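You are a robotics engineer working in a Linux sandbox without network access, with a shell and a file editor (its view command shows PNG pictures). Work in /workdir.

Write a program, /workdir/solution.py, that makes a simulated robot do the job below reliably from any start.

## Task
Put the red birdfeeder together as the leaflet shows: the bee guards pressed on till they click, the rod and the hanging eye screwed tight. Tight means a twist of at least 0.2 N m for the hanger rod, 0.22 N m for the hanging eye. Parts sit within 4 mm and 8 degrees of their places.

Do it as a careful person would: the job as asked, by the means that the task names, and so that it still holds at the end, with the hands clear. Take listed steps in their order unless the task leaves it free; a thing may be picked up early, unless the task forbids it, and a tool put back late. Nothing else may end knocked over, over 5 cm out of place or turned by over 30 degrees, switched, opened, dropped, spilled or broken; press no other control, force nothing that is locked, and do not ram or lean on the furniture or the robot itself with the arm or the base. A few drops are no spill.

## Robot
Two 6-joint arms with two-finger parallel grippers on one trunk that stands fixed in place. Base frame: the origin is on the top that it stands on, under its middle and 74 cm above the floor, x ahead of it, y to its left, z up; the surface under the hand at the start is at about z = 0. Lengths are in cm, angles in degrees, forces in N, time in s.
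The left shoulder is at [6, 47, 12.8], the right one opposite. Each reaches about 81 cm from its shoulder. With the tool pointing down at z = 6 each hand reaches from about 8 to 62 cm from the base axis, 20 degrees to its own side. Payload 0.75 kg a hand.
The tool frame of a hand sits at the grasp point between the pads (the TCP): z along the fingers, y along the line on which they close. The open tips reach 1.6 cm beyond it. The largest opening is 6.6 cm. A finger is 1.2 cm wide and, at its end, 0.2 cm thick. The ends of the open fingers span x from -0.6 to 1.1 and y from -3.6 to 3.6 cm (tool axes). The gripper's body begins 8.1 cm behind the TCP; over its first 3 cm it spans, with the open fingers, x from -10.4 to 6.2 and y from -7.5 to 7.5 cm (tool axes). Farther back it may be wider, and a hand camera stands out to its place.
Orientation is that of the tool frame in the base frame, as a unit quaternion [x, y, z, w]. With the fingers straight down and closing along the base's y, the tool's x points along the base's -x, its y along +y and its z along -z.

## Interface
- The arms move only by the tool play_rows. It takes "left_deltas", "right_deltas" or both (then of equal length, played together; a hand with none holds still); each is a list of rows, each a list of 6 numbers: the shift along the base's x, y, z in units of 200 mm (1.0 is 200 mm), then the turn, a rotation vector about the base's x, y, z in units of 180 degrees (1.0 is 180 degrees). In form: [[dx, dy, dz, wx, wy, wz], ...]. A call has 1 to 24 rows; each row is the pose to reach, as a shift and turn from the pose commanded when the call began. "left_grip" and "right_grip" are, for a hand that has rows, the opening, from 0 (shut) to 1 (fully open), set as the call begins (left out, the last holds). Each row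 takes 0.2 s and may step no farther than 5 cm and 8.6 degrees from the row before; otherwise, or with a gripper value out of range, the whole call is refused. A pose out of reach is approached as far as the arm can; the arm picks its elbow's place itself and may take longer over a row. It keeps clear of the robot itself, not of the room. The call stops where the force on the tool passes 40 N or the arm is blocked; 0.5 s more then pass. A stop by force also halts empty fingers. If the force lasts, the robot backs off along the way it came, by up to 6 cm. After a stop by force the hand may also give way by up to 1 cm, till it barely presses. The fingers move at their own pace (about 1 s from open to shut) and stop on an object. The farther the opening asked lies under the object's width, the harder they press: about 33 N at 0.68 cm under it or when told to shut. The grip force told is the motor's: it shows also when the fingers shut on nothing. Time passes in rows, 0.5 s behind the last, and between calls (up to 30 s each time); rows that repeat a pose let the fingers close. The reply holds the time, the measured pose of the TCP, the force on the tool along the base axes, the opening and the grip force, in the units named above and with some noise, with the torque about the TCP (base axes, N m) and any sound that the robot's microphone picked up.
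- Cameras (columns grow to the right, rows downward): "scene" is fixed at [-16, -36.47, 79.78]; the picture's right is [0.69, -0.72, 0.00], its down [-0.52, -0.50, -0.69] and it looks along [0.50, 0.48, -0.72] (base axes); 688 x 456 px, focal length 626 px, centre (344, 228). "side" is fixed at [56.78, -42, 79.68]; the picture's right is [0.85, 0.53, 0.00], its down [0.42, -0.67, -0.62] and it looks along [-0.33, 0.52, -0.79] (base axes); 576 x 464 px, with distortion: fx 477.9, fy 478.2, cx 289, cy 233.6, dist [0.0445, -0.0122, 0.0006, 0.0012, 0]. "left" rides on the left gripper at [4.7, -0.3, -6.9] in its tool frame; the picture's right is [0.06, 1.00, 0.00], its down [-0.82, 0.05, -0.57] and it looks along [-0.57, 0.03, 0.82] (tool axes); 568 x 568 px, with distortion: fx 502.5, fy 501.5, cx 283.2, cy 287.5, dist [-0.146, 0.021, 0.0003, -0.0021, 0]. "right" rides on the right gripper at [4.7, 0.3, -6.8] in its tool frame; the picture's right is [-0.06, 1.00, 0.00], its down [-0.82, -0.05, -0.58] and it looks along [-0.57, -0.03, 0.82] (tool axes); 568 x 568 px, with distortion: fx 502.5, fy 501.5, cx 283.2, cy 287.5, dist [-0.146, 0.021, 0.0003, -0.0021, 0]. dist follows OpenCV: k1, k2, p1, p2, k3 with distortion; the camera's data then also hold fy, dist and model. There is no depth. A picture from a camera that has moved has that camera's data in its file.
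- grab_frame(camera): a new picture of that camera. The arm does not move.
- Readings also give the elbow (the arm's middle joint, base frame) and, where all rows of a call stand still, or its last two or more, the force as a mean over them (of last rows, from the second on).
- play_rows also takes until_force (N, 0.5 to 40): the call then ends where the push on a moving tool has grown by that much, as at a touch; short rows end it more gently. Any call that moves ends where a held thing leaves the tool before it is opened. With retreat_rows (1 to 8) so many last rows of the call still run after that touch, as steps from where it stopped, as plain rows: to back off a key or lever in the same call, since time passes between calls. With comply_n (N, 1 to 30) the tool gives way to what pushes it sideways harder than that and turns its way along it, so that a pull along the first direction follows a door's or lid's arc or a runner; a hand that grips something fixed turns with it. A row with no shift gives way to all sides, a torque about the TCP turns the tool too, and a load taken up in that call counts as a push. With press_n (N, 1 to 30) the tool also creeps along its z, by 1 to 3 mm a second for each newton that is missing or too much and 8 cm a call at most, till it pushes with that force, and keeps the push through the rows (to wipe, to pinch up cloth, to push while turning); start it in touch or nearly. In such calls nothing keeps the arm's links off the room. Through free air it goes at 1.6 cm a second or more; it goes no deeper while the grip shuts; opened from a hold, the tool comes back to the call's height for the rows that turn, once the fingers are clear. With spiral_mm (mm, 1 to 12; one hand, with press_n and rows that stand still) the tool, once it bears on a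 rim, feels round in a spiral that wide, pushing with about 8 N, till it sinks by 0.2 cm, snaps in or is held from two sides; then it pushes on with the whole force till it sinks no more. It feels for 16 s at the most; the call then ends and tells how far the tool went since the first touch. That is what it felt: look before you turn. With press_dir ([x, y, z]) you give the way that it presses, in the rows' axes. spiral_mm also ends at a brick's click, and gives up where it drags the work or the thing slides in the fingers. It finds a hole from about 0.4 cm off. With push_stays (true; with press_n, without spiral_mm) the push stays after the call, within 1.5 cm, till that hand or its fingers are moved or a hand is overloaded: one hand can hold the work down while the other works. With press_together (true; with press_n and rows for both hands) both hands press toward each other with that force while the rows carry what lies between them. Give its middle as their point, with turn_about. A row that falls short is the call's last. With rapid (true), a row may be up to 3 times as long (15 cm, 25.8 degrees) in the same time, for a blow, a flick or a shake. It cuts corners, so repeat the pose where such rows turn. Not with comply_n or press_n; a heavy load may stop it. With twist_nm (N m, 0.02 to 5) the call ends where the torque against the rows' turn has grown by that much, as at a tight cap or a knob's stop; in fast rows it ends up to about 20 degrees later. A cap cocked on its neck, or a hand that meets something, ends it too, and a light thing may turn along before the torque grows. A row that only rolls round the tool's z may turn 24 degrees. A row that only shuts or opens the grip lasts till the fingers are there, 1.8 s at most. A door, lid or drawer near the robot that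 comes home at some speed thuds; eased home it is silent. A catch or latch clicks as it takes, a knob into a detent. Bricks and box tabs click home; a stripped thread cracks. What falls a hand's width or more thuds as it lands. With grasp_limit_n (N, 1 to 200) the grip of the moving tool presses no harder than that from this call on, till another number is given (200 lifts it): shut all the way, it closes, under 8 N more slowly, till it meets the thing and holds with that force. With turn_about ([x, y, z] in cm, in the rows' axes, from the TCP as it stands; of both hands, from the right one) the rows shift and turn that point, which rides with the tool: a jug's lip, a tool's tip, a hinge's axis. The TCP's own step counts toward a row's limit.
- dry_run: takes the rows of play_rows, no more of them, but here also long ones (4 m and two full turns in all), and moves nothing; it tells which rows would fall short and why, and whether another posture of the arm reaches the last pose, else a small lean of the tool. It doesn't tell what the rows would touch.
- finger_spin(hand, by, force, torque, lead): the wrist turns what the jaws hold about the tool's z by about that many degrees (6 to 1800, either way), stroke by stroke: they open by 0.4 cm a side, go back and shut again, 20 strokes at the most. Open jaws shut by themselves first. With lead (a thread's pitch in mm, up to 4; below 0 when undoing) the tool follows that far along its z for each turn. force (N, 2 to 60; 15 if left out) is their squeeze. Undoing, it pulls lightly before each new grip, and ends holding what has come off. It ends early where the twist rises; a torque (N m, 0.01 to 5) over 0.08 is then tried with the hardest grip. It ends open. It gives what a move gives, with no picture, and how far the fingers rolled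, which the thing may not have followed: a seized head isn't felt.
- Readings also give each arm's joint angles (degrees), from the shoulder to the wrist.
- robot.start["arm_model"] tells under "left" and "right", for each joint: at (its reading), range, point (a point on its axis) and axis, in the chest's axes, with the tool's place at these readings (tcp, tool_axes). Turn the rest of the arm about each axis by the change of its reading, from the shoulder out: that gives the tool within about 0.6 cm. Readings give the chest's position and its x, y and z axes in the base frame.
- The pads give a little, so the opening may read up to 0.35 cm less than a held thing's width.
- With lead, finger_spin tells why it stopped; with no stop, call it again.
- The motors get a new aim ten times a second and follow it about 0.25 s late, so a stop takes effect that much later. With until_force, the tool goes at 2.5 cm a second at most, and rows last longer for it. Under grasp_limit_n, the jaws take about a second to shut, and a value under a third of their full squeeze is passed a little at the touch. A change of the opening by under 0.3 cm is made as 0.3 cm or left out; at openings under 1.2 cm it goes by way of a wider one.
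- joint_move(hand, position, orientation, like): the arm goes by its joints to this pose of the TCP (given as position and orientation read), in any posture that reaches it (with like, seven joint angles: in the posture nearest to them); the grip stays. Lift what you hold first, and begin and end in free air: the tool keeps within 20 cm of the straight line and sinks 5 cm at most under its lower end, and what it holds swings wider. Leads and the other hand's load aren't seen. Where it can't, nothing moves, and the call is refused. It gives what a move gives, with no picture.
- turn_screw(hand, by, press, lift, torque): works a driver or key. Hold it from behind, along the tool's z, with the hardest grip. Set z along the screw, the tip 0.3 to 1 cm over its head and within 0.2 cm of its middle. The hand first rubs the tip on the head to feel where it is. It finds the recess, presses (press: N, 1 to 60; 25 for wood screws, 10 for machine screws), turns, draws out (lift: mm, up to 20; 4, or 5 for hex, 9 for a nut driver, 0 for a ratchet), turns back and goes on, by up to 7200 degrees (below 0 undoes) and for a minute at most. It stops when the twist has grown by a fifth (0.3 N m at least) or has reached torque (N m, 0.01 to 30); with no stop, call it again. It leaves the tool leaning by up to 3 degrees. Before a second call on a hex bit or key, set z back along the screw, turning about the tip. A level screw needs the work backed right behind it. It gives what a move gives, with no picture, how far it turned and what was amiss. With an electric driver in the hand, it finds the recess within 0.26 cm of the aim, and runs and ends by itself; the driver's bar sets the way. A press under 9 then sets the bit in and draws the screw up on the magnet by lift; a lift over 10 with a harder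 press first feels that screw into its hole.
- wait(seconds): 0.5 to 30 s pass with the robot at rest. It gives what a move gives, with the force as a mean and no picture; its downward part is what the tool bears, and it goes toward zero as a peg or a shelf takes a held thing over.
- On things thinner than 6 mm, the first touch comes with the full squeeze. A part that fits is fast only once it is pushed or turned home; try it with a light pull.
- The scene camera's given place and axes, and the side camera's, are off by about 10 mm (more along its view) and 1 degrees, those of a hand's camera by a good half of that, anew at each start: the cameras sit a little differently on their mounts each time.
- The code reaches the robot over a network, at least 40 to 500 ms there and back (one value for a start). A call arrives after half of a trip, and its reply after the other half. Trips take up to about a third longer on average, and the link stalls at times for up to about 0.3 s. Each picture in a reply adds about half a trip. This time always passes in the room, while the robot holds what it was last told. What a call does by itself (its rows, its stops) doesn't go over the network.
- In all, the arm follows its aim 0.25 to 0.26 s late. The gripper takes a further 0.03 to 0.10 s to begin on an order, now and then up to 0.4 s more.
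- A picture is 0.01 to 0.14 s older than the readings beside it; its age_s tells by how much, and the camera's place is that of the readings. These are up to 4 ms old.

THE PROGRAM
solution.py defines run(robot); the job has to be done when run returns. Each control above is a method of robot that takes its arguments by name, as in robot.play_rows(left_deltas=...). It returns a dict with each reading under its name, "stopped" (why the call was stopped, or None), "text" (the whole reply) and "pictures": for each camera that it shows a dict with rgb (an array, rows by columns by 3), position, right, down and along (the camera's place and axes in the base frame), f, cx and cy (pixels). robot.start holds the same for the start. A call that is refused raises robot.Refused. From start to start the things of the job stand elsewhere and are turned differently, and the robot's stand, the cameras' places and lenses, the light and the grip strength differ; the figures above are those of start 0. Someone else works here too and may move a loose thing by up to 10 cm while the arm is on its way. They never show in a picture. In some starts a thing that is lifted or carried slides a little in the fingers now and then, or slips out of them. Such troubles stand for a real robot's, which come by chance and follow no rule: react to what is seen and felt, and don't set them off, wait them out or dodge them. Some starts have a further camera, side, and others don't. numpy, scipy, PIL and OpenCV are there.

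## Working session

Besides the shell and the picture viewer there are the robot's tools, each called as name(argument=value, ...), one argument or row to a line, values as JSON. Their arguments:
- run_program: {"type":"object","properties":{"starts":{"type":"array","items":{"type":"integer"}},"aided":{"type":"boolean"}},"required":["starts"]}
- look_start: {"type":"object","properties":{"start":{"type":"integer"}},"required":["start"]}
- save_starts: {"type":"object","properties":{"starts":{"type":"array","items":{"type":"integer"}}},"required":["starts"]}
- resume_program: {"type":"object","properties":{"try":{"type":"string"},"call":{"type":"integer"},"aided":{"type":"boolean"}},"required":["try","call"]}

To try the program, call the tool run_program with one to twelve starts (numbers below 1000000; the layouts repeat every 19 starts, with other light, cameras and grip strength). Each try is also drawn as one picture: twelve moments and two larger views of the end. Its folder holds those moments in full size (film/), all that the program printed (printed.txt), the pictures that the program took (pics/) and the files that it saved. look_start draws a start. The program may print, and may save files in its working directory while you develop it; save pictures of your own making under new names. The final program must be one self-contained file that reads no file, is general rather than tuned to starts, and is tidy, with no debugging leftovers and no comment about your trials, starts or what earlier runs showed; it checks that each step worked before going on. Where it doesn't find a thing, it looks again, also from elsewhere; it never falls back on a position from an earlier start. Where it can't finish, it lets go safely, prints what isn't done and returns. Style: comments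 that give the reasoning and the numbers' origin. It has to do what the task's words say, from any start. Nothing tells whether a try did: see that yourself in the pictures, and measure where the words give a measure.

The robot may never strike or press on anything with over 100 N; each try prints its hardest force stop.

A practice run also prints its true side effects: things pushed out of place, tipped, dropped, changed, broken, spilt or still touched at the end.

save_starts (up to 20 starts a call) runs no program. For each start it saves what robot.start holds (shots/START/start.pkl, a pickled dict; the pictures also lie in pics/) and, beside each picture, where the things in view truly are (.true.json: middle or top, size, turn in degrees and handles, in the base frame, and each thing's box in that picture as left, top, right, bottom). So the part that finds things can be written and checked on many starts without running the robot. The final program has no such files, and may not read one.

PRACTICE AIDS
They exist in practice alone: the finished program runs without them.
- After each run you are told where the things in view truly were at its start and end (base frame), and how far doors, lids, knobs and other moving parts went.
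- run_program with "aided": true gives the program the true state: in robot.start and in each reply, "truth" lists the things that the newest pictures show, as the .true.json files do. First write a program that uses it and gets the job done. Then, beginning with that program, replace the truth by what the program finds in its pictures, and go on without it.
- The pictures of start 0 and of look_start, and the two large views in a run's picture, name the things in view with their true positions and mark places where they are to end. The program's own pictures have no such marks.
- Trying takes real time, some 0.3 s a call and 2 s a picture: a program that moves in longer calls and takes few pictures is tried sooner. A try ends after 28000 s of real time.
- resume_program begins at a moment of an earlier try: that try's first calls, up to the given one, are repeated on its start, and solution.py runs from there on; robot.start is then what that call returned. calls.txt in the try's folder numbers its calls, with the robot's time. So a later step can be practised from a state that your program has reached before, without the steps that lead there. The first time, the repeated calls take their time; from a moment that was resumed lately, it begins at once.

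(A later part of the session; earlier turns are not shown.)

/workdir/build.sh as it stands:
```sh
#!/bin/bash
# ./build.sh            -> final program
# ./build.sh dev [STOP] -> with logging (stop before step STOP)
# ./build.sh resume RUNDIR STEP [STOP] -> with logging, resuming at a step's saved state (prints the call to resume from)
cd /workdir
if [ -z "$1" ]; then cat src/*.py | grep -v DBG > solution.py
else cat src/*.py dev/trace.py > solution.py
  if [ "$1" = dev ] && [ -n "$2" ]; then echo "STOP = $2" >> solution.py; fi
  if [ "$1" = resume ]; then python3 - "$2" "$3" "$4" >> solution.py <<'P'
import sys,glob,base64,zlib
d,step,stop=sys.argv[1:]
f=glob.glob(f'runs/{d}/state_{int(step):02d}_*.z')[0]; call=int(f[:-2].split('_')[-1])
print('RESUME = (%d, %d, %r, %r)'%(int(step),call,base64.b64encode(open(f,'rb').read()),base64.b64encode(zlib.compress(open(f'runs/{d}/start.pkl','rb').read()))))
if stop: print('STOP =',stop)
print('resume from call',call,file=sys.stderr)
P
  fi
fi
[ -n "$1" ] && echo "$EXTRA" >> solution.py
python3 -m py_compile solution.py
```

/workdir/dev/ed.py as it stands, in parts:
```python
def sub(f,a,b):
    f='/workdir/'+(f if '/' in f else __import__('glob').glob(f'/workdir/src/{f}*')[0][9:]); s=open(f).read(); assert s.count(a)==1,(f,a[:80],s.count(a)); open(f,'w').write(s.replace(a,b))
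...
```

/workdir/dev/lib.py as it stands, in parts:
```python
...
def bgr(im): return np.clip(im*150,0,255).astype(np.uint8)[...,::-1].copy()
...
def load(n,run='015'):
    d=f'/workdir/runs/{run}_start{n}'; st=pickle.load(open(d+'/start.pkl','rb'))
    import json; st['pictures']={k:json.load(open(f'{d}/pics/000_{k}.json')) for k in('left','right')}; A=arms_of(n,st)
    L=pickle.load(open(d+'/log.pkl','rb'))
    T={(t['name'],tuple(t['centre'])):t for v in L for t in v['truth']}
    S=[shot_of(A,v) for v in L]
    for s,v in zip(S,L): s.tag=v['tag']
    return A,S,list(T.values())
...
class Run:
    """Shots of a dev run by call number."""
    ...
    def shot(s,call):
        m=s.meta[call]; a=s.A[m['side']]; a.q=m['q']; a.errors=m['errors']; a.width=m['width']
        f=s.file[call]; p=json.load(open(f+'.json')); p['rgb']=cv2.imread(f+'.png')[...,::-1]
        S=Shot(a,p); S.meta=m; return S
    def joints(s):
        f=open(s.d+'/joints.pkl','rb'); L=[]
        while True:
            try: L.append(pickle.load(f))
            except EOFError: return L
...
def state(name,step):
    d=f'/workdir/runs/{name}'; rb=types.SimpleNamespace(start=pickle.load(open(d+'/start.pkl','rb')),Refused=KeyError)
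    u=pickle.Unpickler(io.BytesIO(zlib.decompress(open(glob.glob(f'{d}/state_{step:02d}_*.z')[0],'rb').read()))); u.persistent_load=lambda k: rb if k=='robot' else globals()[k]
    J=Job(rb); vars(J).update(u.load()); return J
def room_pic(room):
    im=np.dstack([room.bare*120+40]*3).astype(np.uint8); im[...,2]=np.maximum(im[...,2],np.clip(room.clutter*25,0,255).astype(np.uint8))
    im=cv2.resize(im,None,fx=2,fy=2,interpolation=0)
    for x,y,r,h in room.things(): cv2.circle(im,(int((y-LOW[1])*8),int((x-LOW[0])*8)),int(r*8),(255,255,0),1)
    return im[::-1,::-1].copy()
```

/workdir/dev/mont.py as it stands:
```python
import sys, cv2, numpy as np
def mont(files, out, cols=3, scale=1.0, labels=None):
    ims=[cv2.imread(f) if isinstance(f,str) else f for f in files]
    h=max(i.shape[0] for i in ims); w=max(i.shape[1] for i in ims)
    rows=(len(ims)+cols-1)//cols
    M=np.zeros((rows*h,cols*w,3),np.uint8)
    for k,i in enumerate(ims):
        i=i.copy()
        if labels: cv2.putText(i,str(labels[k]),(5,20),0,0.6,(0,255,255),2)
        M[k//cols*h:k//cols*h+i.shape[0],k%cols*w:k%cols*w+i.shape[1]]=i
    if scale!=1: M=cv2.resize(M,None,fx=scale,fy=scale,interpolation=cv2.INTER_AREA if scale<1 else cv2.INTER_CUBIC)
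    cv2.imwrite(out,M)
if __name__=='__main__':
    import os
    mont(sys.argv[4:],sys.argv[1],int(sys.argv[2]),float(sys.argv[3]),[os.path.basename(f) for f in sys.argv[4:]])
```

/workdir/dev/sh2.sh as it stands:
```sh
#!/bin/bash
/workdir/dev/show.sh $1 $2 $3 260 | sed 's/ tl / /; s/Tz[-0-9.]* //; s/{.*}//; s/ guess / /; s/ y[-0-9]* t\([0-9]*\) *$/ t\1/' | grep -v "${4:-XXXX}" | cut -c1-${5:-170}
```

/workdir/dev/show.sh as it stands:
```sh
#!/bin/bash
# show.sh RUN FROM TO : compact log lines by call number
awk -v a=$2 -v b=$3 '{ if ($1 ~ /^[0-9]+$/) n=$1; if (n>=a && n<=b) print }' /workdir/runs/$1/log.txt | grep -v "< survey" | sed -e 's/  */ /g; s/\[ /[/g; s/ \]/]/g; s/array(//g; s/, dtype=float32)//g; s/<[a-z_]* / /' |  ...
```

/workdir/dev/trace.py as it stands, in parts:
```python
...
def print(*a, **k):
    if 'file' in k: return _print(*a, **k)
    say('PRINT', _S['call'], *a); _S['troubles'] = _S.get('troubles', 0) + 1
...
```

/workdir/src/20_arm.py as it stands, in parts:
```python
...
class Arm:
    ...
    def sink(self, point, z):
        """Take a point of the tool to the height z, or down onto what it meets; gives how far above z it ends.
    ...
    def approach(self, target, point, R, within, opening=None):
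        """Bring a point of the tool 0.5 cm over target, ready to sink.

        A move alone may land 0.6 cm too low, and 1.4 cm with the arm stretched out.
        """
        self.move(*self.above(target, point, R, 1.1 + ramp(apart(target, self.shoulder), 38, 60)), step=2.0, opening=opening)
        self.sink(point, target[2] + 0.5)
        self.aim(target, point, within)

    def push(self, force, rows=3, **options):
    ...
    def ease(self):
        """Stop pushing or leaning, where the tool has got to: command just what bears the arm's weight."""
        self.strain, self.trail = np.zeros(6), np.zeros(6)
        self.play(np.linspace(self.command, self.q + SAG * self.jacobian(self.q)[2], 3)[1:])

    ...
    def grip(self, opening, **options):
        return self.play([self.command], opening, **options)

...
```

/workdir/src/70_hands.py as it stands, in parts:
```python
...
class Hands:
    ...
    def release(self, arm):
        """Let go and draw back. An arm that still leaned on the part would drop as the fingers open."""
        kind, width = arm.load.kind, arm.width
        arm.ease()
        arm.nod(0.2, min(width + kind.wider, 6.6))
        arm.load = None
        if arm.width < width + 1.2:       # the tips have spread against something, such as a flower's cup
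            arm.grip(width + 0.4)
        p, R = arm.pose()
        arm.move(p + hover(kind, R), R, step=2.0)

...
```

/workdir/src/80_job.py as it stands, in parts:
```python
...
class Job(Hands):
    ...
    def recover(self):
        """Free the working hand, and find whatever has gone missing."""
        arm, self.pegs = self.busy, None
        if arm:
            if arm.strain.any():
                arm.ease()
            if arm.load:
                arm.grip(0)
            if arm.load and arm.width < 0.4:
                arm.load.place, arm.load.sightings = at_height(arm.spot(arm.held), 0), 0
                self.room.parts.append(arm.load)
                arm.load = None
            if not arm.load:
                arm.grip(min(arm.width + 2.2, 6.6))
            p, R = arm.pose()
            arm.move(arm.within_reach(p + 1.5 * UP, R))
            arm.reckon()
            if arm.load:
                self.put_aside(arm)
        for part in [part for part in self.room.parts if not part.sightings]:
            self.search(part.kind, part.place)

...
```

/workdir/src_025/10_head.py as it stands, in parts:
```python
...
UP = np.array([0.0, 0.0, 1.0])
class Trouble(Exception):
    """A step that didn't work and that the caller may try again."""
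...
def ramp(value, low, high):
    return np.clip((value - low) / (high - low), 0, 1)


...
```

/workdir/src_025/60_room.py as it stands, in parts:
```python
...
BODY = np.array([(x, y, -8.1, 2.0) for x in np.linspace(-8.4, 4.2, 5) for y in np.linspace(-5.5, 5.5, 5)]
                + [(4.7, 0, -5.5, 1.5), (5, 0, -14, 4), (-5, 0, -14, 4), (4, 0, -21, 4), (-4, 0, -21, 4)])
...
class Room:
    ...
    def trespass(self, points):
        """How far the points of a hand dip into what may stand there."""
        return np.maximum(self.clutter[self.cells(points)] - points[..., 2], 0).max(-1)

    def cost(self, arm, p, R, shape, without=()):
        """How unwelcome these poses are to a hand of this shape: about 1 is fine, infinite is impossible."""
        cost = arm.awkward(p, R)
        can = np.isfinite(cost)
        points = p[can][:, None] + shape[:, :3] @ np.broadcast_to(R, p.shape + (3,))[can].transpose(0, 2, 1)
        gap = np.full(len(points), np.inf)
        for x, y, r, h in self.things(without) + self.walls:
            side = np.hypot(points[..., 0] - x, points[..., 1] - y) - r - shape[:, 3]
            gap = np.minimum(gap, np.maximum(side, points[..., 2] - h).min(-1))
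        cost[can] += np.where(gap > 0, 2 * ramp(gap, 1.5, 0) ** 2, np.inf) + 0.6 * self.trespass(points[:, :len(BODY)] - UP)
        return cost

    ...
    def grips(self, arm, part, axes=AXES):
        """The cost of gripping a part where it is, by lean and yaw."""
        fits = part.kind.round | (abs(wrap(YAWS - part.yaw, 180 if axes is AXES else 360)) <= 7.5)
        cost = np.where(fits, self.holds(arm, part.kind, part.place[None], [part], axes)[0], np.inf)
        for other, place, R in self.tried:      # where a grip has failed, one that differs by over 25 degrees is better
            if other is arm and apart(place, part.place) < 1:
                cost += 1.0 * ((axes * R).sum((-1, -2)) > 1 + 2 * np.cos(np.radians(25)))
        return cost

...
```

```bash
cd /workdir/dev && cat > t66.py <<'E'
from lib import *
J=state('027_start25',7); im=room_pic(J.room)
f=cv2.imread('/workdir/runs/027_start25/film/09_486s.png'); g=cv2.imread('/workdir/runs/027_start25/film/10_676s.png')
print(im.shape,f.shape)
r=Run('027_start25'); s=bgr(r.shot(292).rgb)
H=576
def fit(x): return cv2.resize(x,(int(x.shape[1]*H/x.shape[0]),H))
top=np.hstack([fit(f),fit(s)]); b=np.hstack([fit(im),fit(g)])
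W=max(top.shape[1],b.shape[1]); pad=lambda x: np.pad(x,((0,0),(0,W-x.shape[1]),(0,0)))
cv2.imwrite('/tmp/a.png',np.vstack([pad(top),pad(b)]))
E
OMP_NUM_THREADS=1 python3 t66.py
```

```text
(576, 960, 3) (400, 640, 3)
```

View /tmp/a.png

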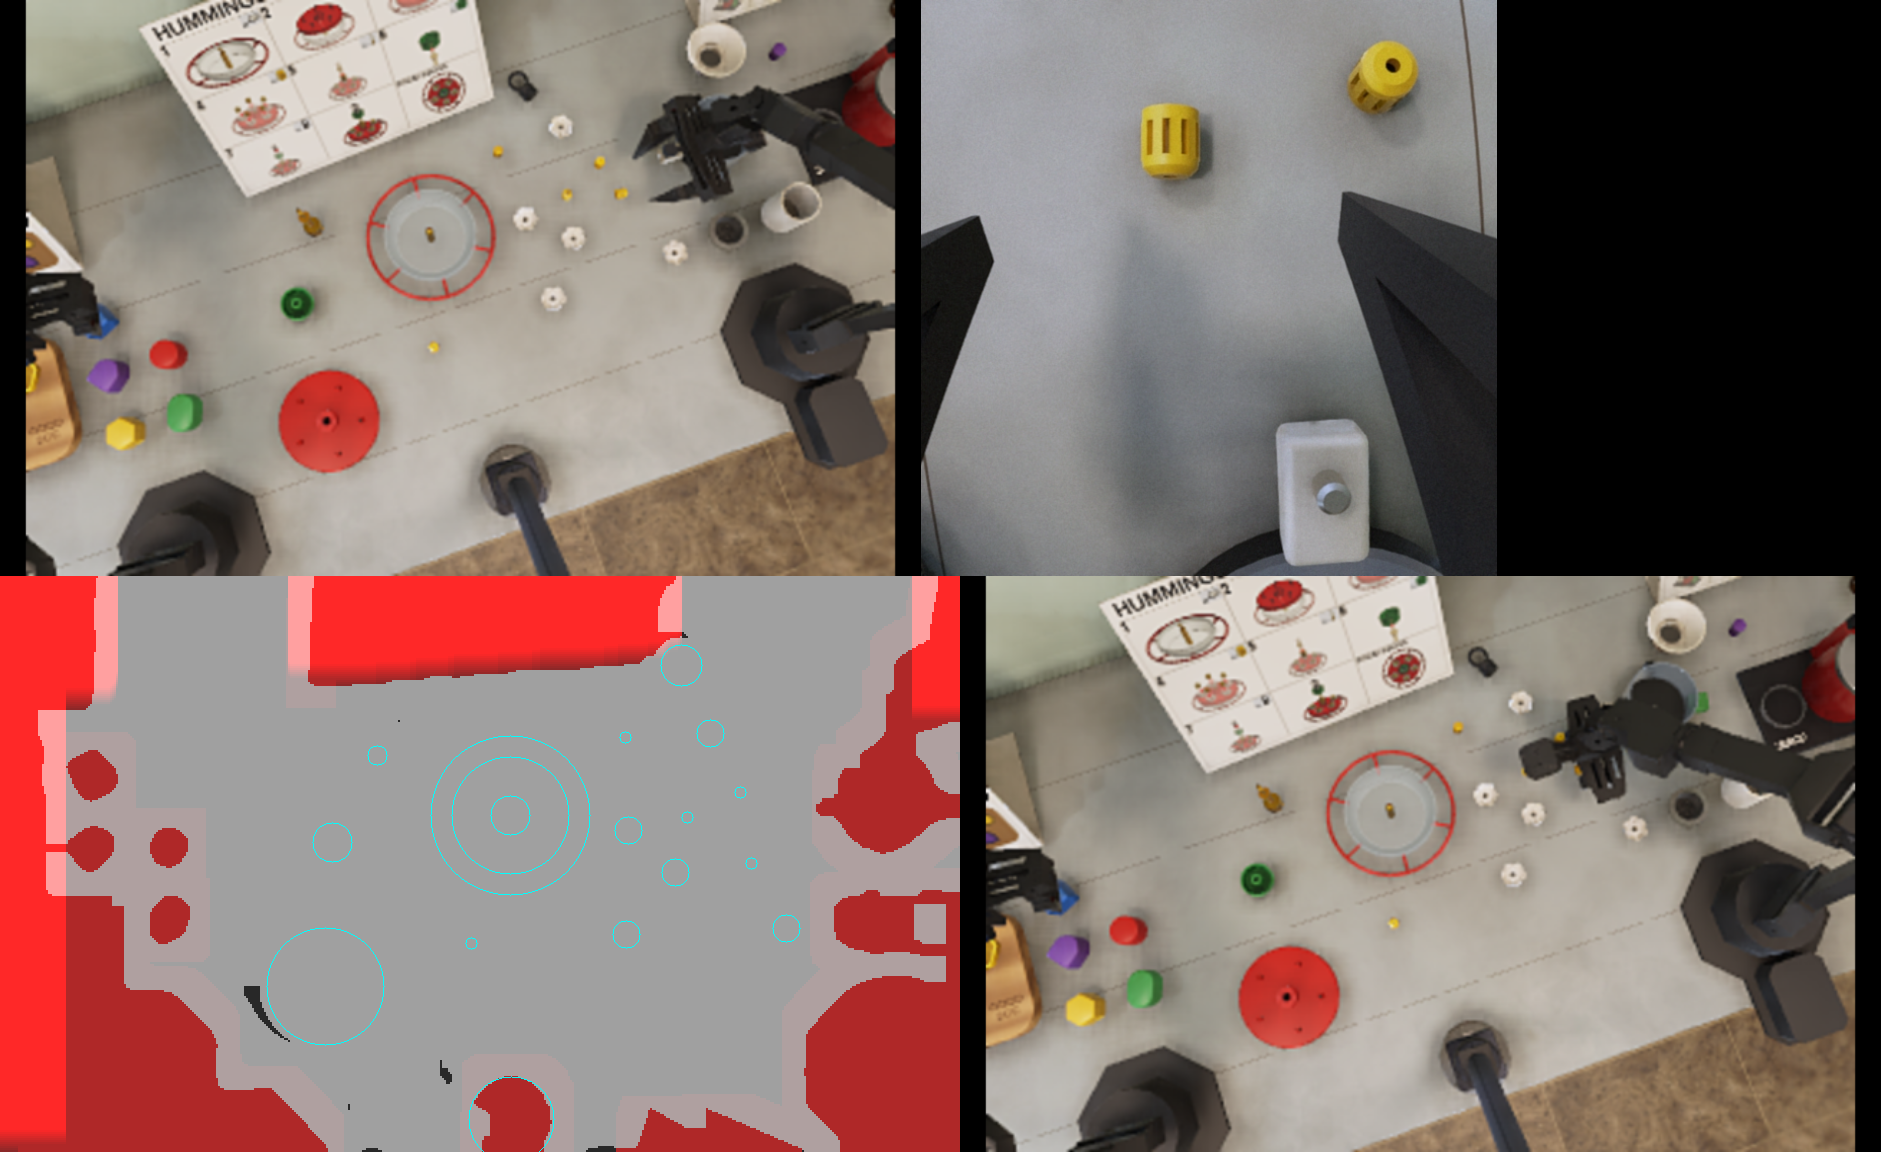

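```bash
cd /workdir/dev && cat > t67.py <<'E'
import json,glob,numpy as np
own=('nectar dish','feeder cover','feeder flower','bee guard','hanger rod','ant moat','hanging eye')
for n in range(19):
    T={}
    for f in glob.glob(f'/workdir/shots/{n}/pics/*.true.json'):
        d=json.load(open(f)); d=d if isinstance(d,list) else d.get('things',d)
        for t in d: T[t['name'],tuple(t['centre'])]=t
    if n==0: print(list(T.values())[0])
    P=np.array([t['centre'][:2] for t in T.values() if t['name'] in own])
    out=[]
    for t in T.values():
        if t['name'] in own: continue
        s=t.get('size'); r=max(s[:2])/2; g=np.linalg.norm(P-t['centre'][:2],axis=1).min()-r
        if g<14: out.append('%s(%.0f,%.0f) h%.0f g%.0f'%(t['name'][:12],*t['centre'][:2],t['foot_top_z'][1],g))
    print(n,'; '.join(out))
E
python3 t67.py | cut -c1-420
```

```text
{'name': 'nectar dish', 'centre': [28.1, 19.8, 3.4], 'size': [20.0, 20.0, 6.8], 'yaw': -5.0, 'tilt': 0, 'foot_top_z': [0.0, 6.9], 'box': [186, -16, 530, 159]}
0 foam sieve(24,-28) h3 g12
1 
2 birdfeeder l(65,24) h26 g-6
3 
4 juicing bowl(40,-41) h6 g7
5 foam sieve(24,-28) h3 g6
6 birdfeeder l(65,4) h26 g-2
7 foam sieve(24,-38) h3 g14
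8 foam sieve(24,-28) h3 g9
9 
10 
11 juicing bowl(40,-46) h6 g7
12 birdfeeder l(62,2) h26 g-1
13 
14 foam sieve(24,-28) h3 g6
15 foam sieve(24,-38) h3 g9
16 
17 foam sieve(24,-28) h3 g7
18 foam sieve(24,-28) h3 g10
```

```bash
cd /workdir && dev/sh2.sh 027_start28 360 412 " aim \| nod " 175 | head -60
```

```text
 361 620 r travel [43.93 -24.34 7.26] [-0.1 -0.] y30 F [3.8 1.4 -0.3] w6.60 
 MEAS 363 pick bee guard [44.03 -24.25 -0.] -> [0.02 -0.02] body:0.96 hole:0.74,0.97 probe:2.86 T[43.9 -24.3 0.] t0
 364 623 r approach [44.71 -23.83 4.03] [1.6 1.1] y30 F [0.9 -0.2 1.2] w3.60 
 369 629 r grip [44.28 -24. 2.43] [-0.1 0.4] y30 F [-0.7 -0.1 1.5] w1.40 
 MEAS 370 pick bee guard held [44.05 -24.27 -0.] -> [-0.04 0.13] body:0.78 probe:2.86 T[43.9 -24.1 0.] t0
 371 631 r lift [44.25 -24.05 4.27] [-0.2 0.2] y30 F [0. 0.1 -2.2] w1.40 foot [43.95 -24.21 1.85] T[43.8 -24.2 1.8] t0
 372 633 r travel [38.15 -15.9 6.01] [26.8 25.7] y44 F [3. 2.3 -1.6] w1.40 foot [39.1 -14.99 3.94] T[38.6 -15.4 3.3] t40
 373 635 r grip [38.17 -15.93 6.11] [27. 25.6] y44 F [3.1 2.1 -0.9] w6.60 foot [39.13 -15.02 4.04] T[40.8 -7.6 -0.2] t89
 374 636 r grip [38.16 -15.93 6.11] [27. 25.6] y44 F [2.8 1.7 -1.2] w6.60 
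 375 637 r toss [37.93 -15.74 10.95] [26.5 26.4] y44 F [0. -0.6 -1.] w6.60 
MADE 375
STEP 7 mend call 375 clock 637.0
> recover 375
 376 638 r grip [37.93 -15.72 11.02] [26.4 26.3] y44 F [0.5 -0.8 -2.7] w6.60 
 377 639 r recover [37.94 -15.67 12.52] [26.5 26.3] y45 F [0.7 -0.6 -1.6] w6.60 
> search 378 bee guard [38. -16. 0.]
> search 378 bee guard [38. -16. 0.]
 379 643 r travel [36.89 -17.49 19.82] [-11.7 -11.3] y45 F [-3.8 -3.5 -2.3] w6.60 
 381 647 r travel [37. -22.64 19.65] [-11.3 -11.2] y45 F [4. 3.6 0.5] w6.60 
 383 651 r travel [35.9 -10.03 19.28] [-4.1 -7.2] y60 F [-4.1 -4. -1.7] w6.60 
 385 656 r travel [24.62 -20.7 19.41] [-11.9 -20.5] y60 F [2.5 3.9 0.4] w6.60 
 387 660 r travel [45.99 -25.11 18.55] [-0.1 -0.2] y30 F [-3.5 -2.9 -1.7] w6.60 
 389 665 r travel [23.37 -7.58 19.47] [-8.1 -13.9] y60 F [-1.8 -4.9 -1.4] w6.60 
 391 669 r travel [45.77 -13.41 17.36] [5.6 5.6] y45 F [-3.8 -2.7 -1.2] w6.60 
 393 677 r travel [38.82 -35.67 19.26] [-20.4 -11.9] y30 F [4.6 2.3 1.1] w6.60 
 395 681 r travel [25.05 -35.66 19.44] [-16.7 -16.6] y45 F [2.5 1.5 1.5] w6.60 
 397 685 r travel [50.94 -37.42 19.74] [-11.4 -11.5] y45 F [-5.6 -0.8 -2.5] w6.60 
 399 688 r travel [35.72 -44.28 24.77] [-9.8 -0.9] y5 F [3.1 0.7 1.2] w6.60 
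 400 691 l travel [34.98 12.51 18.87] [-5.7 6.3] y-45 F [-3.5 4.1 -1.6] w6.60 
 402 696 l travel [35.41 44.2 25.27] [-9.5 0.7] y-5 F [-0.4 -1. -1.2] w6.60 
 403 699 r travel [11.03 -20.25 19.52] [-6.1 -23.] y75 F [-0.3 -2.3 -1.] w6.60 
 405 705 r travel [35.73 -43.89 24.64] [-10.3 -0.8] y5 F [-3.8 0. -2.2] w6.60 
 406 708 l travel [23.24 10.72 19.01] [-8.1 14.5] y-60 F [-2.4 3.6 -1.7] w6.60 
 408 712 l travel [35.49 44.21 25.31] [-9.5 0.7] y-5 F [-3.4 -0.3 -2.4] w6.60 
 409 716 r travel [40.79 -8.42 8.35] [-5.8 -5.9] y45 F [-4.3 -4.1 -0.9] w6.60 
CUP 410 0.176 T[46.2 -10.1 0.] t0
CUP 410 0.176 T[46.2 -10.1 0.] t0
 search [('GUARD', [50.08, 15.15]), 0, 4, 'T[49.9 15.1 0.] y101 t0'), ('GUARD', [40.29, -6.32]), 0, 16, 'T[40.1 -6.3 0.] y32 t0'), ('GUARD', [16.22, -15.72]), 0, 10, 'T[16.1 -
MENDED bee guard True 410
CASE flower toss 410
> pick 410 left flower[38.7 21.42 0.] lean0
 411 720 r travel [35.57 -44. 24.54] [-9.7 -0.6] y5 F [0.7 0.3 -1.2] w6.60 
 412 723 l travel [38.95 21.42 6.86] [-0.1 0.5] y-0 F [-3.3 1.9 0.1] w6.60 
 MEAS 414 pick flower [38.7 21.42 0.] -> [0.04 -0.01] hole:0.62,0.95 probe:1.11 T[38.6 21.4 0.] t0
```

```bash
cd /workdir && cat dev/mock.py; cat dev/ed.py; ls runs | tr '\n' ' '
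```

```text
# kinematic dry run of the planner on the true layouts
from lib import *
from lay import layout
import lib, time, traceback
K={'nectar dish':DISH,'feeder cover':COVER,'feeder flower':FLOWER,'bee guard':GUARD,'hanger rod':ROD,'ant moat':MOAT,'hanging eye':LYING_EYE}
class Refused(Exception): pass
def play(self,commands,opening=None,**k):
    if opening is not None: self.width=opening if opening>0 else J.want
    q0=self.command
    for q in commands:
        n=int(np.abs(q-q0).max()/4)+1
        for s in range(1,n+1): check(self,q0+(q-q0)*s/n)
        q0=q
    self.command=np.array(commands[-1]); self.q=self.command.copy(); self.read_p,self.read_R=self.chain(self.q)[:2]
    ST['rows']+=len(commands)+3
    return dict(stopped=None,text='heard: snap')
def check(arm,q):
    p,R=arm.chain(q)[:2]; sh=hand(arm.width); P=p+sh[:,:3]@R.T; r=sh[:,3]
    for t in CL:
        c=np.array(t['centre'])
        if 'leaflet' in t['name']:
            n=heading(t['yaw']+90); u=(P-c)@n+9.65; v=abs((P-c)@np.cross(UP,n))-21
            g=np.maximum.reduce([P[:,2]/1.73-u-r,v-r,P[:,2]-26.5]).min()
        else: g=np.maximum(np.hypot(*(P-c)[:,:2].T)-min(t['size'][:2])/2-r,P[:,2]-t['size'][2]).min()
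        if g<ST['gap'][0]: ST["gap"]=(round(float(g),1),t['name'],ST['step'])
    g=(np.hypot(*P[:,:2].T)-3-r).min()
    if g<ST['mast'][0]: ST["mast"]=(round(float(g),1),ST['step'])
    ST['q5']=min(ST['q5'],abs(q[4]))
Arm.play=play; Arm.reckon=lambda s:None; Arm.look=lambda s:None; Arm.bear=lambda s,f:None; Arm.push=lambda s,f:(setattr(s,'clicks',s.clicks+1),dict(stopped=None))[1]; Kind.shows=lambda *a:2
lib.SLACK[:]=0; CH=Room.chart; Room.chart=lambda s,x:None
Kind.measure=lambda s,shot,g,reach,yaw=None,held=False:Part(s,np.array(g,float),yaw or 0.)
def lean_of(R): return int(round(-np.degrees(np.arcsin(R[2,0]))))
class M(Job):
    def survey(s):
        for a in s.arms: s.rest(a)
        for t in T:
            if t['name'] in K and all(apart(p.place,t['centre'])>1 for p in s.room.parts): s.room.parts.append(Part(K[t['name']],at_height(t['centre'],0),t['yaw']-90,1,2))
        s.state=np.zeros(5,int)
        if N<12: CH(s.room,[x for x in load(N+19)[1] if x.tag=='s'])
        else:
            g=np.mgrid[LOW[0]:HIGH[0]:CELL,LOW[1]:HIGH[1]:CELL,:1].transpose(1,2,3,0)[:,:,0]; s.room.bare[:]=1
            for t in CL:
                d=g-t['centre']
                if 'leaflet' in t['name']: n=heading(t['yaw']+90); s.room.bare[(d@n>-9.65)&(abs(d@np.cross(UP,n))<21)]=0
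                else: s.room.bare[np.hypot(d[...,0],d[...,1])<min(t['size'][:2])/2]=0
            CH(s.room,[])
        for k in s.kinds: assert len(s.known(k))==s.loose[k.name],k.name
    def search(s,kind,near): pass
    def inspect(s,arm):
        s.regard(arm,s.dish.place+5*UP,22); s.pegs=s.dish.place+circle(5,0,5)@turn([0,0,17*N]).T,s.state.copy()
    def pick(s,arm,part,R):
        s.want=part.kind.width; ST['step']=part.kind.name; O.append('%s%s%s'%(arm.side[0].upper(),part.kind.name[:2],'%+d'%lean_of(R) if lean_of(R) else '')); ST['n']+=1; super().pick(arm,part,R)
    def put(s,arm,spot,R,**k): O[-1]+='>(%d,%d)'%tuple(spot[:2]); super().put(arm,spot,R,**k)
    def insert(s,arm,t,R):
        if arm.load.kind in(FLOWER,GUARD): s.state[np.linalg.norm(s.dish.place+circle(5,0,5)@turn([0,0,17*N]).T-t,axis=1).argmin()]+=1
        return super().insert(arm,t,R)
    def screw(s,arm,kind):
        arm.load=None; s.want=kind.width; arm.grip(kind.opening); s.regrip(arm,kind,SEATS[kind].home); arm.spin(arm.spin_left()); arm.spin(-330); arm.spin(165); arm.grip(kind.opening); arm.move(arm.pose()[0] + hover(kind, arm.pose()[1]))
    def persist(s,step,*a):
        try: step(*a); return True
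        except Trouble as e: O.append('TROUBLE '+str(e)); traceback.print_exc(limit=-3) if len(sys.argv)==2 else 0; return False
def mk(robot):
    global J; J=M(robot); return J
lib.Job=mk
for N in [int(a) for a in sys.argv[1:]] or range(19):
    T=layout(N); CL=[t for t in T if t['name'] not in K]; O=[]; ST=dict(gap=(99,),mast=(99,),step='',rows=0,n=0,q5=99)
    if not any('leaflet' in t['name'] for t in CL): ST['noleaf']=1
    t0=time.time(); lib.print=lambda *a:None
    try: lib.run(types.SimpleNamespace(start=pickle.load(open(f'/workdir/shots/{N}/start.pkl','rb')),Refused=Refused))
    except AssertionError as e: O.append('missing %s'%e)
    print(N,ST['n'],ST['gap'],ST['mast'],'q5 %d'%ST['q5'],ST['rows'],'%.0fs'%(time.time()-t0),*O,flush=True)
def sub(f,a,b):
    f='/workdir/'+(f if '/' in f else __import__('glob').glob(f'/workdir/src/{f}*')[0][9:]); s=open(f).read(); assert s.count(a)==1,(f,a[:80],s.count(a)); open(f,'w').write(s.replace(a,b))
def between(f,a,b,new):
    f='/workdir/'+(f if '/' in f else __import__('glob').glob(f'/workdir/src/{f}*')[0][9:]); s=open(f).read(); assert s.count(a)==1,(f,a,s.count(a)); i=s.index(a); j=s.index(b,i) if b else len(s); open(f,'w').write(s[:i]+new+s[j:])
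002_start1 003_start0 004_start0 005_start0 005_start4 005_start7 006_start0 007_start0 008_start0 009_start0 010_start0 011_start0 012_start0 013_start0 014_start0 015_start19 015_start20 015_start21 015_start22 015_start23 015_start24 015_start25 015_start26 015_start27 015_start28 015_start29 015_start30 016_start19 016_start25 017_start19 017_start20 017_start22 017_start24 017_start27 017_start29 018_start21 018_start22 018_start23 018_start26 018_start28 018_start30 019_start21 020_start31 020_start32 020_start33 020_start34 020_start35 020_start36 020_start37 020_start38 020_start39 020_start40 021_start38 022_start38 023_start41 023_start42 023_start43 023_start44 023_start45 023_start46 023_start47 023_start48 023_start49 023_start50 023_start51 023_start52 024_start41 025_start54 025_start55 025_start56 025_start57 025_start58 025_start59 025_start60 025_start61 025_start62 025_start63 025_start64 025_start65 026_start19 026_start26 026_start30 027_start20 027_start21 027_start23 027_start25 027_start28 027_start29 
```

```bash
cd /workdir/dev && export OMP_NUM_THREADS=1 && (python3 mock.py 0 1 2 3 4 5 6 7 8 9 > /tmp/m0a.txt 2>&1 & python3 mock.py 10 11 12 13 14 15 16 17 18 > /tmp/m0b.txt 2>&1; wait); cat /tmp/m0a.txt /tmp/m0b.txt | cut -c1-250
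```

```text
0 19 (1.1, 'birdfeeder leaflet', 'eye') (6.8, 'bee guard') q5 42 2265 41s Lco Lfl+16 Lfl Rfl+16>(32,2) Lfl Rfl>(28,0) Lfl Rfl+8>(32,2) Lfl Lbe+16 Lbe+16 Lbe Lbe Rbe>(28,0) Lbe Lro Lmo Ley-32>(38,6) Ley
1 19 (3.4, 'juicing bowl', 'flower') (1.1, 'bee guard') q5 20 2225 17s Rdi>(38,-10) Lco>(18,12) Rco+8 Rfl Rfl Rfl Rfl Rfl Rbe Rbe-8 Rbe Rbe Rbe Lro>(22,0) Rro Lmo>(26,0) Rmo Rey-32>(50,-28) Rey
2 18 (1.8, 'birdfeeder leaflet', 'bee guard') (4.1, 'flower') q5 36 2112 24s Lco Lfl+8 Lfl+8 Lfl Lfl Rfl+24>(32,2) Lfl Lbe+16 Lbe+8 Lbe Lbe Rbe>(22,-2) Lbe Lro Lmo Ley>(40,30) Ley-32>(40,30) Ley
3 17 (4.3, 'juicing bowl', 'bee guard') (1.4, 'flower') q5 2 2151 10s Rdi>(33,-6) Lco+8 Lfl+16 Rfl Rfl Rfl Rfl Rbe Rbe Rbe Rbe Rbe-16 Lro>(20,0) Rro Lmo+24 Rey-32>(18,-6) Rey
4 17 (1.5, 'birdfeeder leaflet', 'moat') (2.3, 'flower') q5 19 2080 18s Lco Rfl+8 Rfl Rfl+16 Rfl+16 Lfl Rbe-8 Rbe Rbe+16 Rbe+16 Rbe>(18,-2) Lbe Lro Lmo Ley+8>(46,10) Ley-32>(44,12) Ley
5 16 (-0.2, 'juicing bowl', 'eye') (3.8, 'bee guard') q5 28 1998 16s Lco Rfl+16 Lfl+16 Lfl+8 Lfl Lfl Rbe+16 Lbe+8 Lbe Lbe Rbe>(28,0) Lbe Lro Lmo Rey-32>(26,0) Ley
6 18 (0.6, 'birdfeeder leaflet', 'eye') (2.2, 'bee guard') q5 24 2331 21s Ldi+8>(35,7) Lco Rfl Rfl+16 Rfl+16 Lfl+16 Rfl>(22,-2) Lfl Rbe+8 Rbe+16 Rbe+16 Lbe+8 Lbe Lro Lmo Rey+24>(40,-26) Rey-32>(24,-4) Ley
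7 15 (2.9, 'juicing bowl', 'bee guard') (2.9, 'flower') q5 22 1994 7s Lco Rfl Rfl Rfl+16 Rfl-16 Lfl+8 Rbe Rbe+8 Rbe+16 Rbe-16 Lbe Lro Lmo Rey-32>(18,-4) Ley
8 22 (1.9, 'juicing bowl', 'flower') (1.0, 'flower') q5 29 2548 59s Lco Lfl+16 Lfl Lfl Rfl>(16,-4) Lfl Rfl>(28,0) Lfl Lbe+8 Rbe>(28,0) Lbe Rbe>(28,0) Lbe Rbe>(28,0) Lbe Lbe-24>(12,2) Lbe Lro Lmo Ley>(46,14) Ley-32>(46,14) Ley
9 15 (1.3, 'birdfeeder leaflet', 'flower') (1.3, 'eye') q5 30 2045 5s Lco Rfl+16 Rfl+8 Lfl Lfl Lfl Rbe+8 Rbe+8 Rbe+16 Lbe+16 Lbe Lro Lmo Rey-32>(12,-4) Ley
10 16 (1.2, 'birdfeeder leaflet', 'bee guard') (1.6, 'flower') q5 27 2106 15s Lco Rfl Rfl+16 Lfl Lfl Lfl Rbe+8 Rbe+16 Rbe+16 Lbe+16 Lbe Lro Lmo Rey>(32,-18) Rey-32>(24,-4) Ley
11 16 (3.5, 'juicing bowl', 'bee guard') (3.8, 'bee guard') q5 17 1968 7s Ldi>(32,5) Lco Rfl Rfl Rfl+8 Rfl+16 Lfl Rbe Rbe Rbe+16 Lbe+8 Lbe Lro Lmo Rey-32>(18,-4) Ley
12 15 (1.4, 'birdfeeder leaflet', 'flower') (1.0, 'bee guard') q5 23 2087 9s Lco Rfl-16 Rfl+8 Rfl-16 Lfl Lfl Rbe+8 Rbe+8 Rbe-16 Lbe+8 Lbe Lro Lmo Rey-32>(22,-2) Ley
13 16 (15.7, 'blue square cover', 'eye') (1.3, 'eye') q5 32 1964 13s Rdi>(26,2) Lco Rfl Rfl Rfl Rfl Rfl+8 Rbe Rbe Rbe Rbe+16 Rbe+8 Lro Lmo+8 Rey-32>(12,-6) Ley
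14 17 (4.1, 'foam sieve', 'bee guard') (2.7, 'eye') q5 24 2050 29s Lco Lfl+16 Lfl+8 Lfl Lfl Lfl Lbe+8 Lbe Lbe Rbe>(22,-2) Lbe Rbe>(28,0) Lbe Lro Lmo Rey-32>(32,2) Ley
15 15 (3.8, 'foam sieve', 'bee guard') (4.0, 'flower') q5 28 1927 7s Lco Rfl+8 Rfl+16 Rfl+16 Lfl Lfl Rbe Rbe+16 Rbe+16 Lbe+8 Lbe+16 Lro Lmo Rey-32>(42,10) Ley
16 17 (9.0, 'red round cover', 'moat') (2.7, 'eye') q5 27 2096 18s Ldi>(32,5) Lco Rfl-16 Rfl Rfl+16 Lfl+8 Lfl Rbe Rbe Rbe+16 Rbe+16 Rbe-16 Lro Lmo Rey>(32,-18) Rey-32>(20,-4) Ley
17 19 (3.8, 'foam sieve', 'flower') (4.5, 'bee guard') q5 36 2281 56s Lco Lfl+16 Lfl Lfl Rfl>(24,-2) Lfl Rfl>(28,0) Lfl Lbe+16 Lbe Lbe Rbe+8>(32,2) Lbe Rbe>(28,0) Lbe Lro Lmo Ley-32>(42,8) Ley
18 16 (5.5, 'foam sieve', 'bee guard') (1.5, 'flower') q5 33 2098 21s Lco Rfl+16 Lfl+16 Lfl Lfl Lfl Rbe+16 Rbe+16 Lbe Lbe Rbe>(16,-4) Lbe Lro Lmo Rey-32>(42,10) Ley
```

```bash
cd /workdir/dev && python3 - <<'E'
from ed import *
sub('60','''        cost[can] += np.where(gap > 0, 2 * ramp(gap, 1.5, 0) ** 2, np.inf) + 0.6 * self.trespass(points[:, :len(BODY)] - UP)
''','''        dip = self.trespass(points[:, :len(BODY)] - UP)       # a little is within the chart's margins
        cost[can] += np.where(gap > 0, 2 * ramp(gap, 1.5, 0) ** 2, np.inf) + 0.6 * dip * (1 + dip)
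''')
sub('60','cost += 1.0 * ((axes','cost += 1.5 * ((axes')
E
export OMP_NUM_THREADS=1 && (python3 mock.py 0 1 2 3 4 5 6 7 8 9 > /tmp/m1a.txt 2>&1 & python3 mock.py 10 11 12 13 14 15 16 17 18 > /tmp/m1b.txt 2>&1; wait); diff <(cat /tmp/m0a.txt /tmp/m0b.txt | sed 's/ [0-9]*s / /') <(cat /tmp/m1a.txt /tmp/m1b.txt| sed 's/ [0-9]*s / /') | grep '^>' | cut -c1-250
```

```text
> 5 17 (2.1, 'juicing bowl', 'eye') (0.8, 'eye') q5 28 2080 Lco Rfl+16 Lfl+16 Lfl+8 Lfl Lfl Rbe+16 Lbe+8 Lbe Lbe Rbe>(28,0) Lbe Lro Lmo Rey>(34,-20) Rey-32>(24,-2) Ley
> 9 16 (1.3, 'birdfeeder leaflet', 'flower') (1.4, 'eye') q5 30 2136 Lco Rfl+16 Rfl+8 Lfl Lfl Lfl Rbe+8 Rbe+8 Rbe+16 Lbe+16 Lbe Lro Lmo Rey>(10,-16) Rey-32>(12,-4) Ley
```

```bash
cd /workdir/dev && python3 - <<'E'
from ed import *
sub('20','''step=2.0, opening=opening)
        self.sink(point, target[2] + 0.5)''','''step=2.0, opening=opening)
        if self.force[2] > 20:
            raise Trouble(f"something is under the {self.side} hand")
        self.sink(point, target[2] + 0.5)''')
sub('80','''            if arm.strain.any():
                arm.ease()
            if arm.load:
                arm.grip(0)''','''            arm.ease()
            if arm.load:
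                arm.grip(0)''')
E
cd /workdir; python3 - <<'E'
import sys,glob,pickle,numpy as np
# how often did an approach move end above 12 N in normal runs?
F=[]
for d in glob.glob('/workdir/runs/02[35]_start*'):
    f=open(d+'/joints.pkl','rb')
    while True:
        try: j=pickle.load(f)
        except EOFError: break
        if j['who'].startswith('approach'): F.append((round(float(j['F'][2]),1),d[-11:],j['call'],j['who']))
F.sort(); print(len(F),F[-8:])
E
EXTRA="LIMIT=1900; TROUBLES=16" ./build.sh dev; rm -rf src_028; cp -r src src_028
```

```text
1029 [(2.3, '025_start59', 502, 'approach<pick'), (2.4, '023_start42', 601, 'approach<regrip'), (2.4, '023_start48', 595, 'approach<regrip'), (2.4, '025_start54', 574, 'approach<insert'), (2.4, '025_start65', 282, 'approach<pick'), (2.5, '023_start47', 167, 'approach<pick'), (2.7, '023_start45', 215, 'approach<pick'), (2.8, '025_start61', 606, 'approach<regrip')]
```

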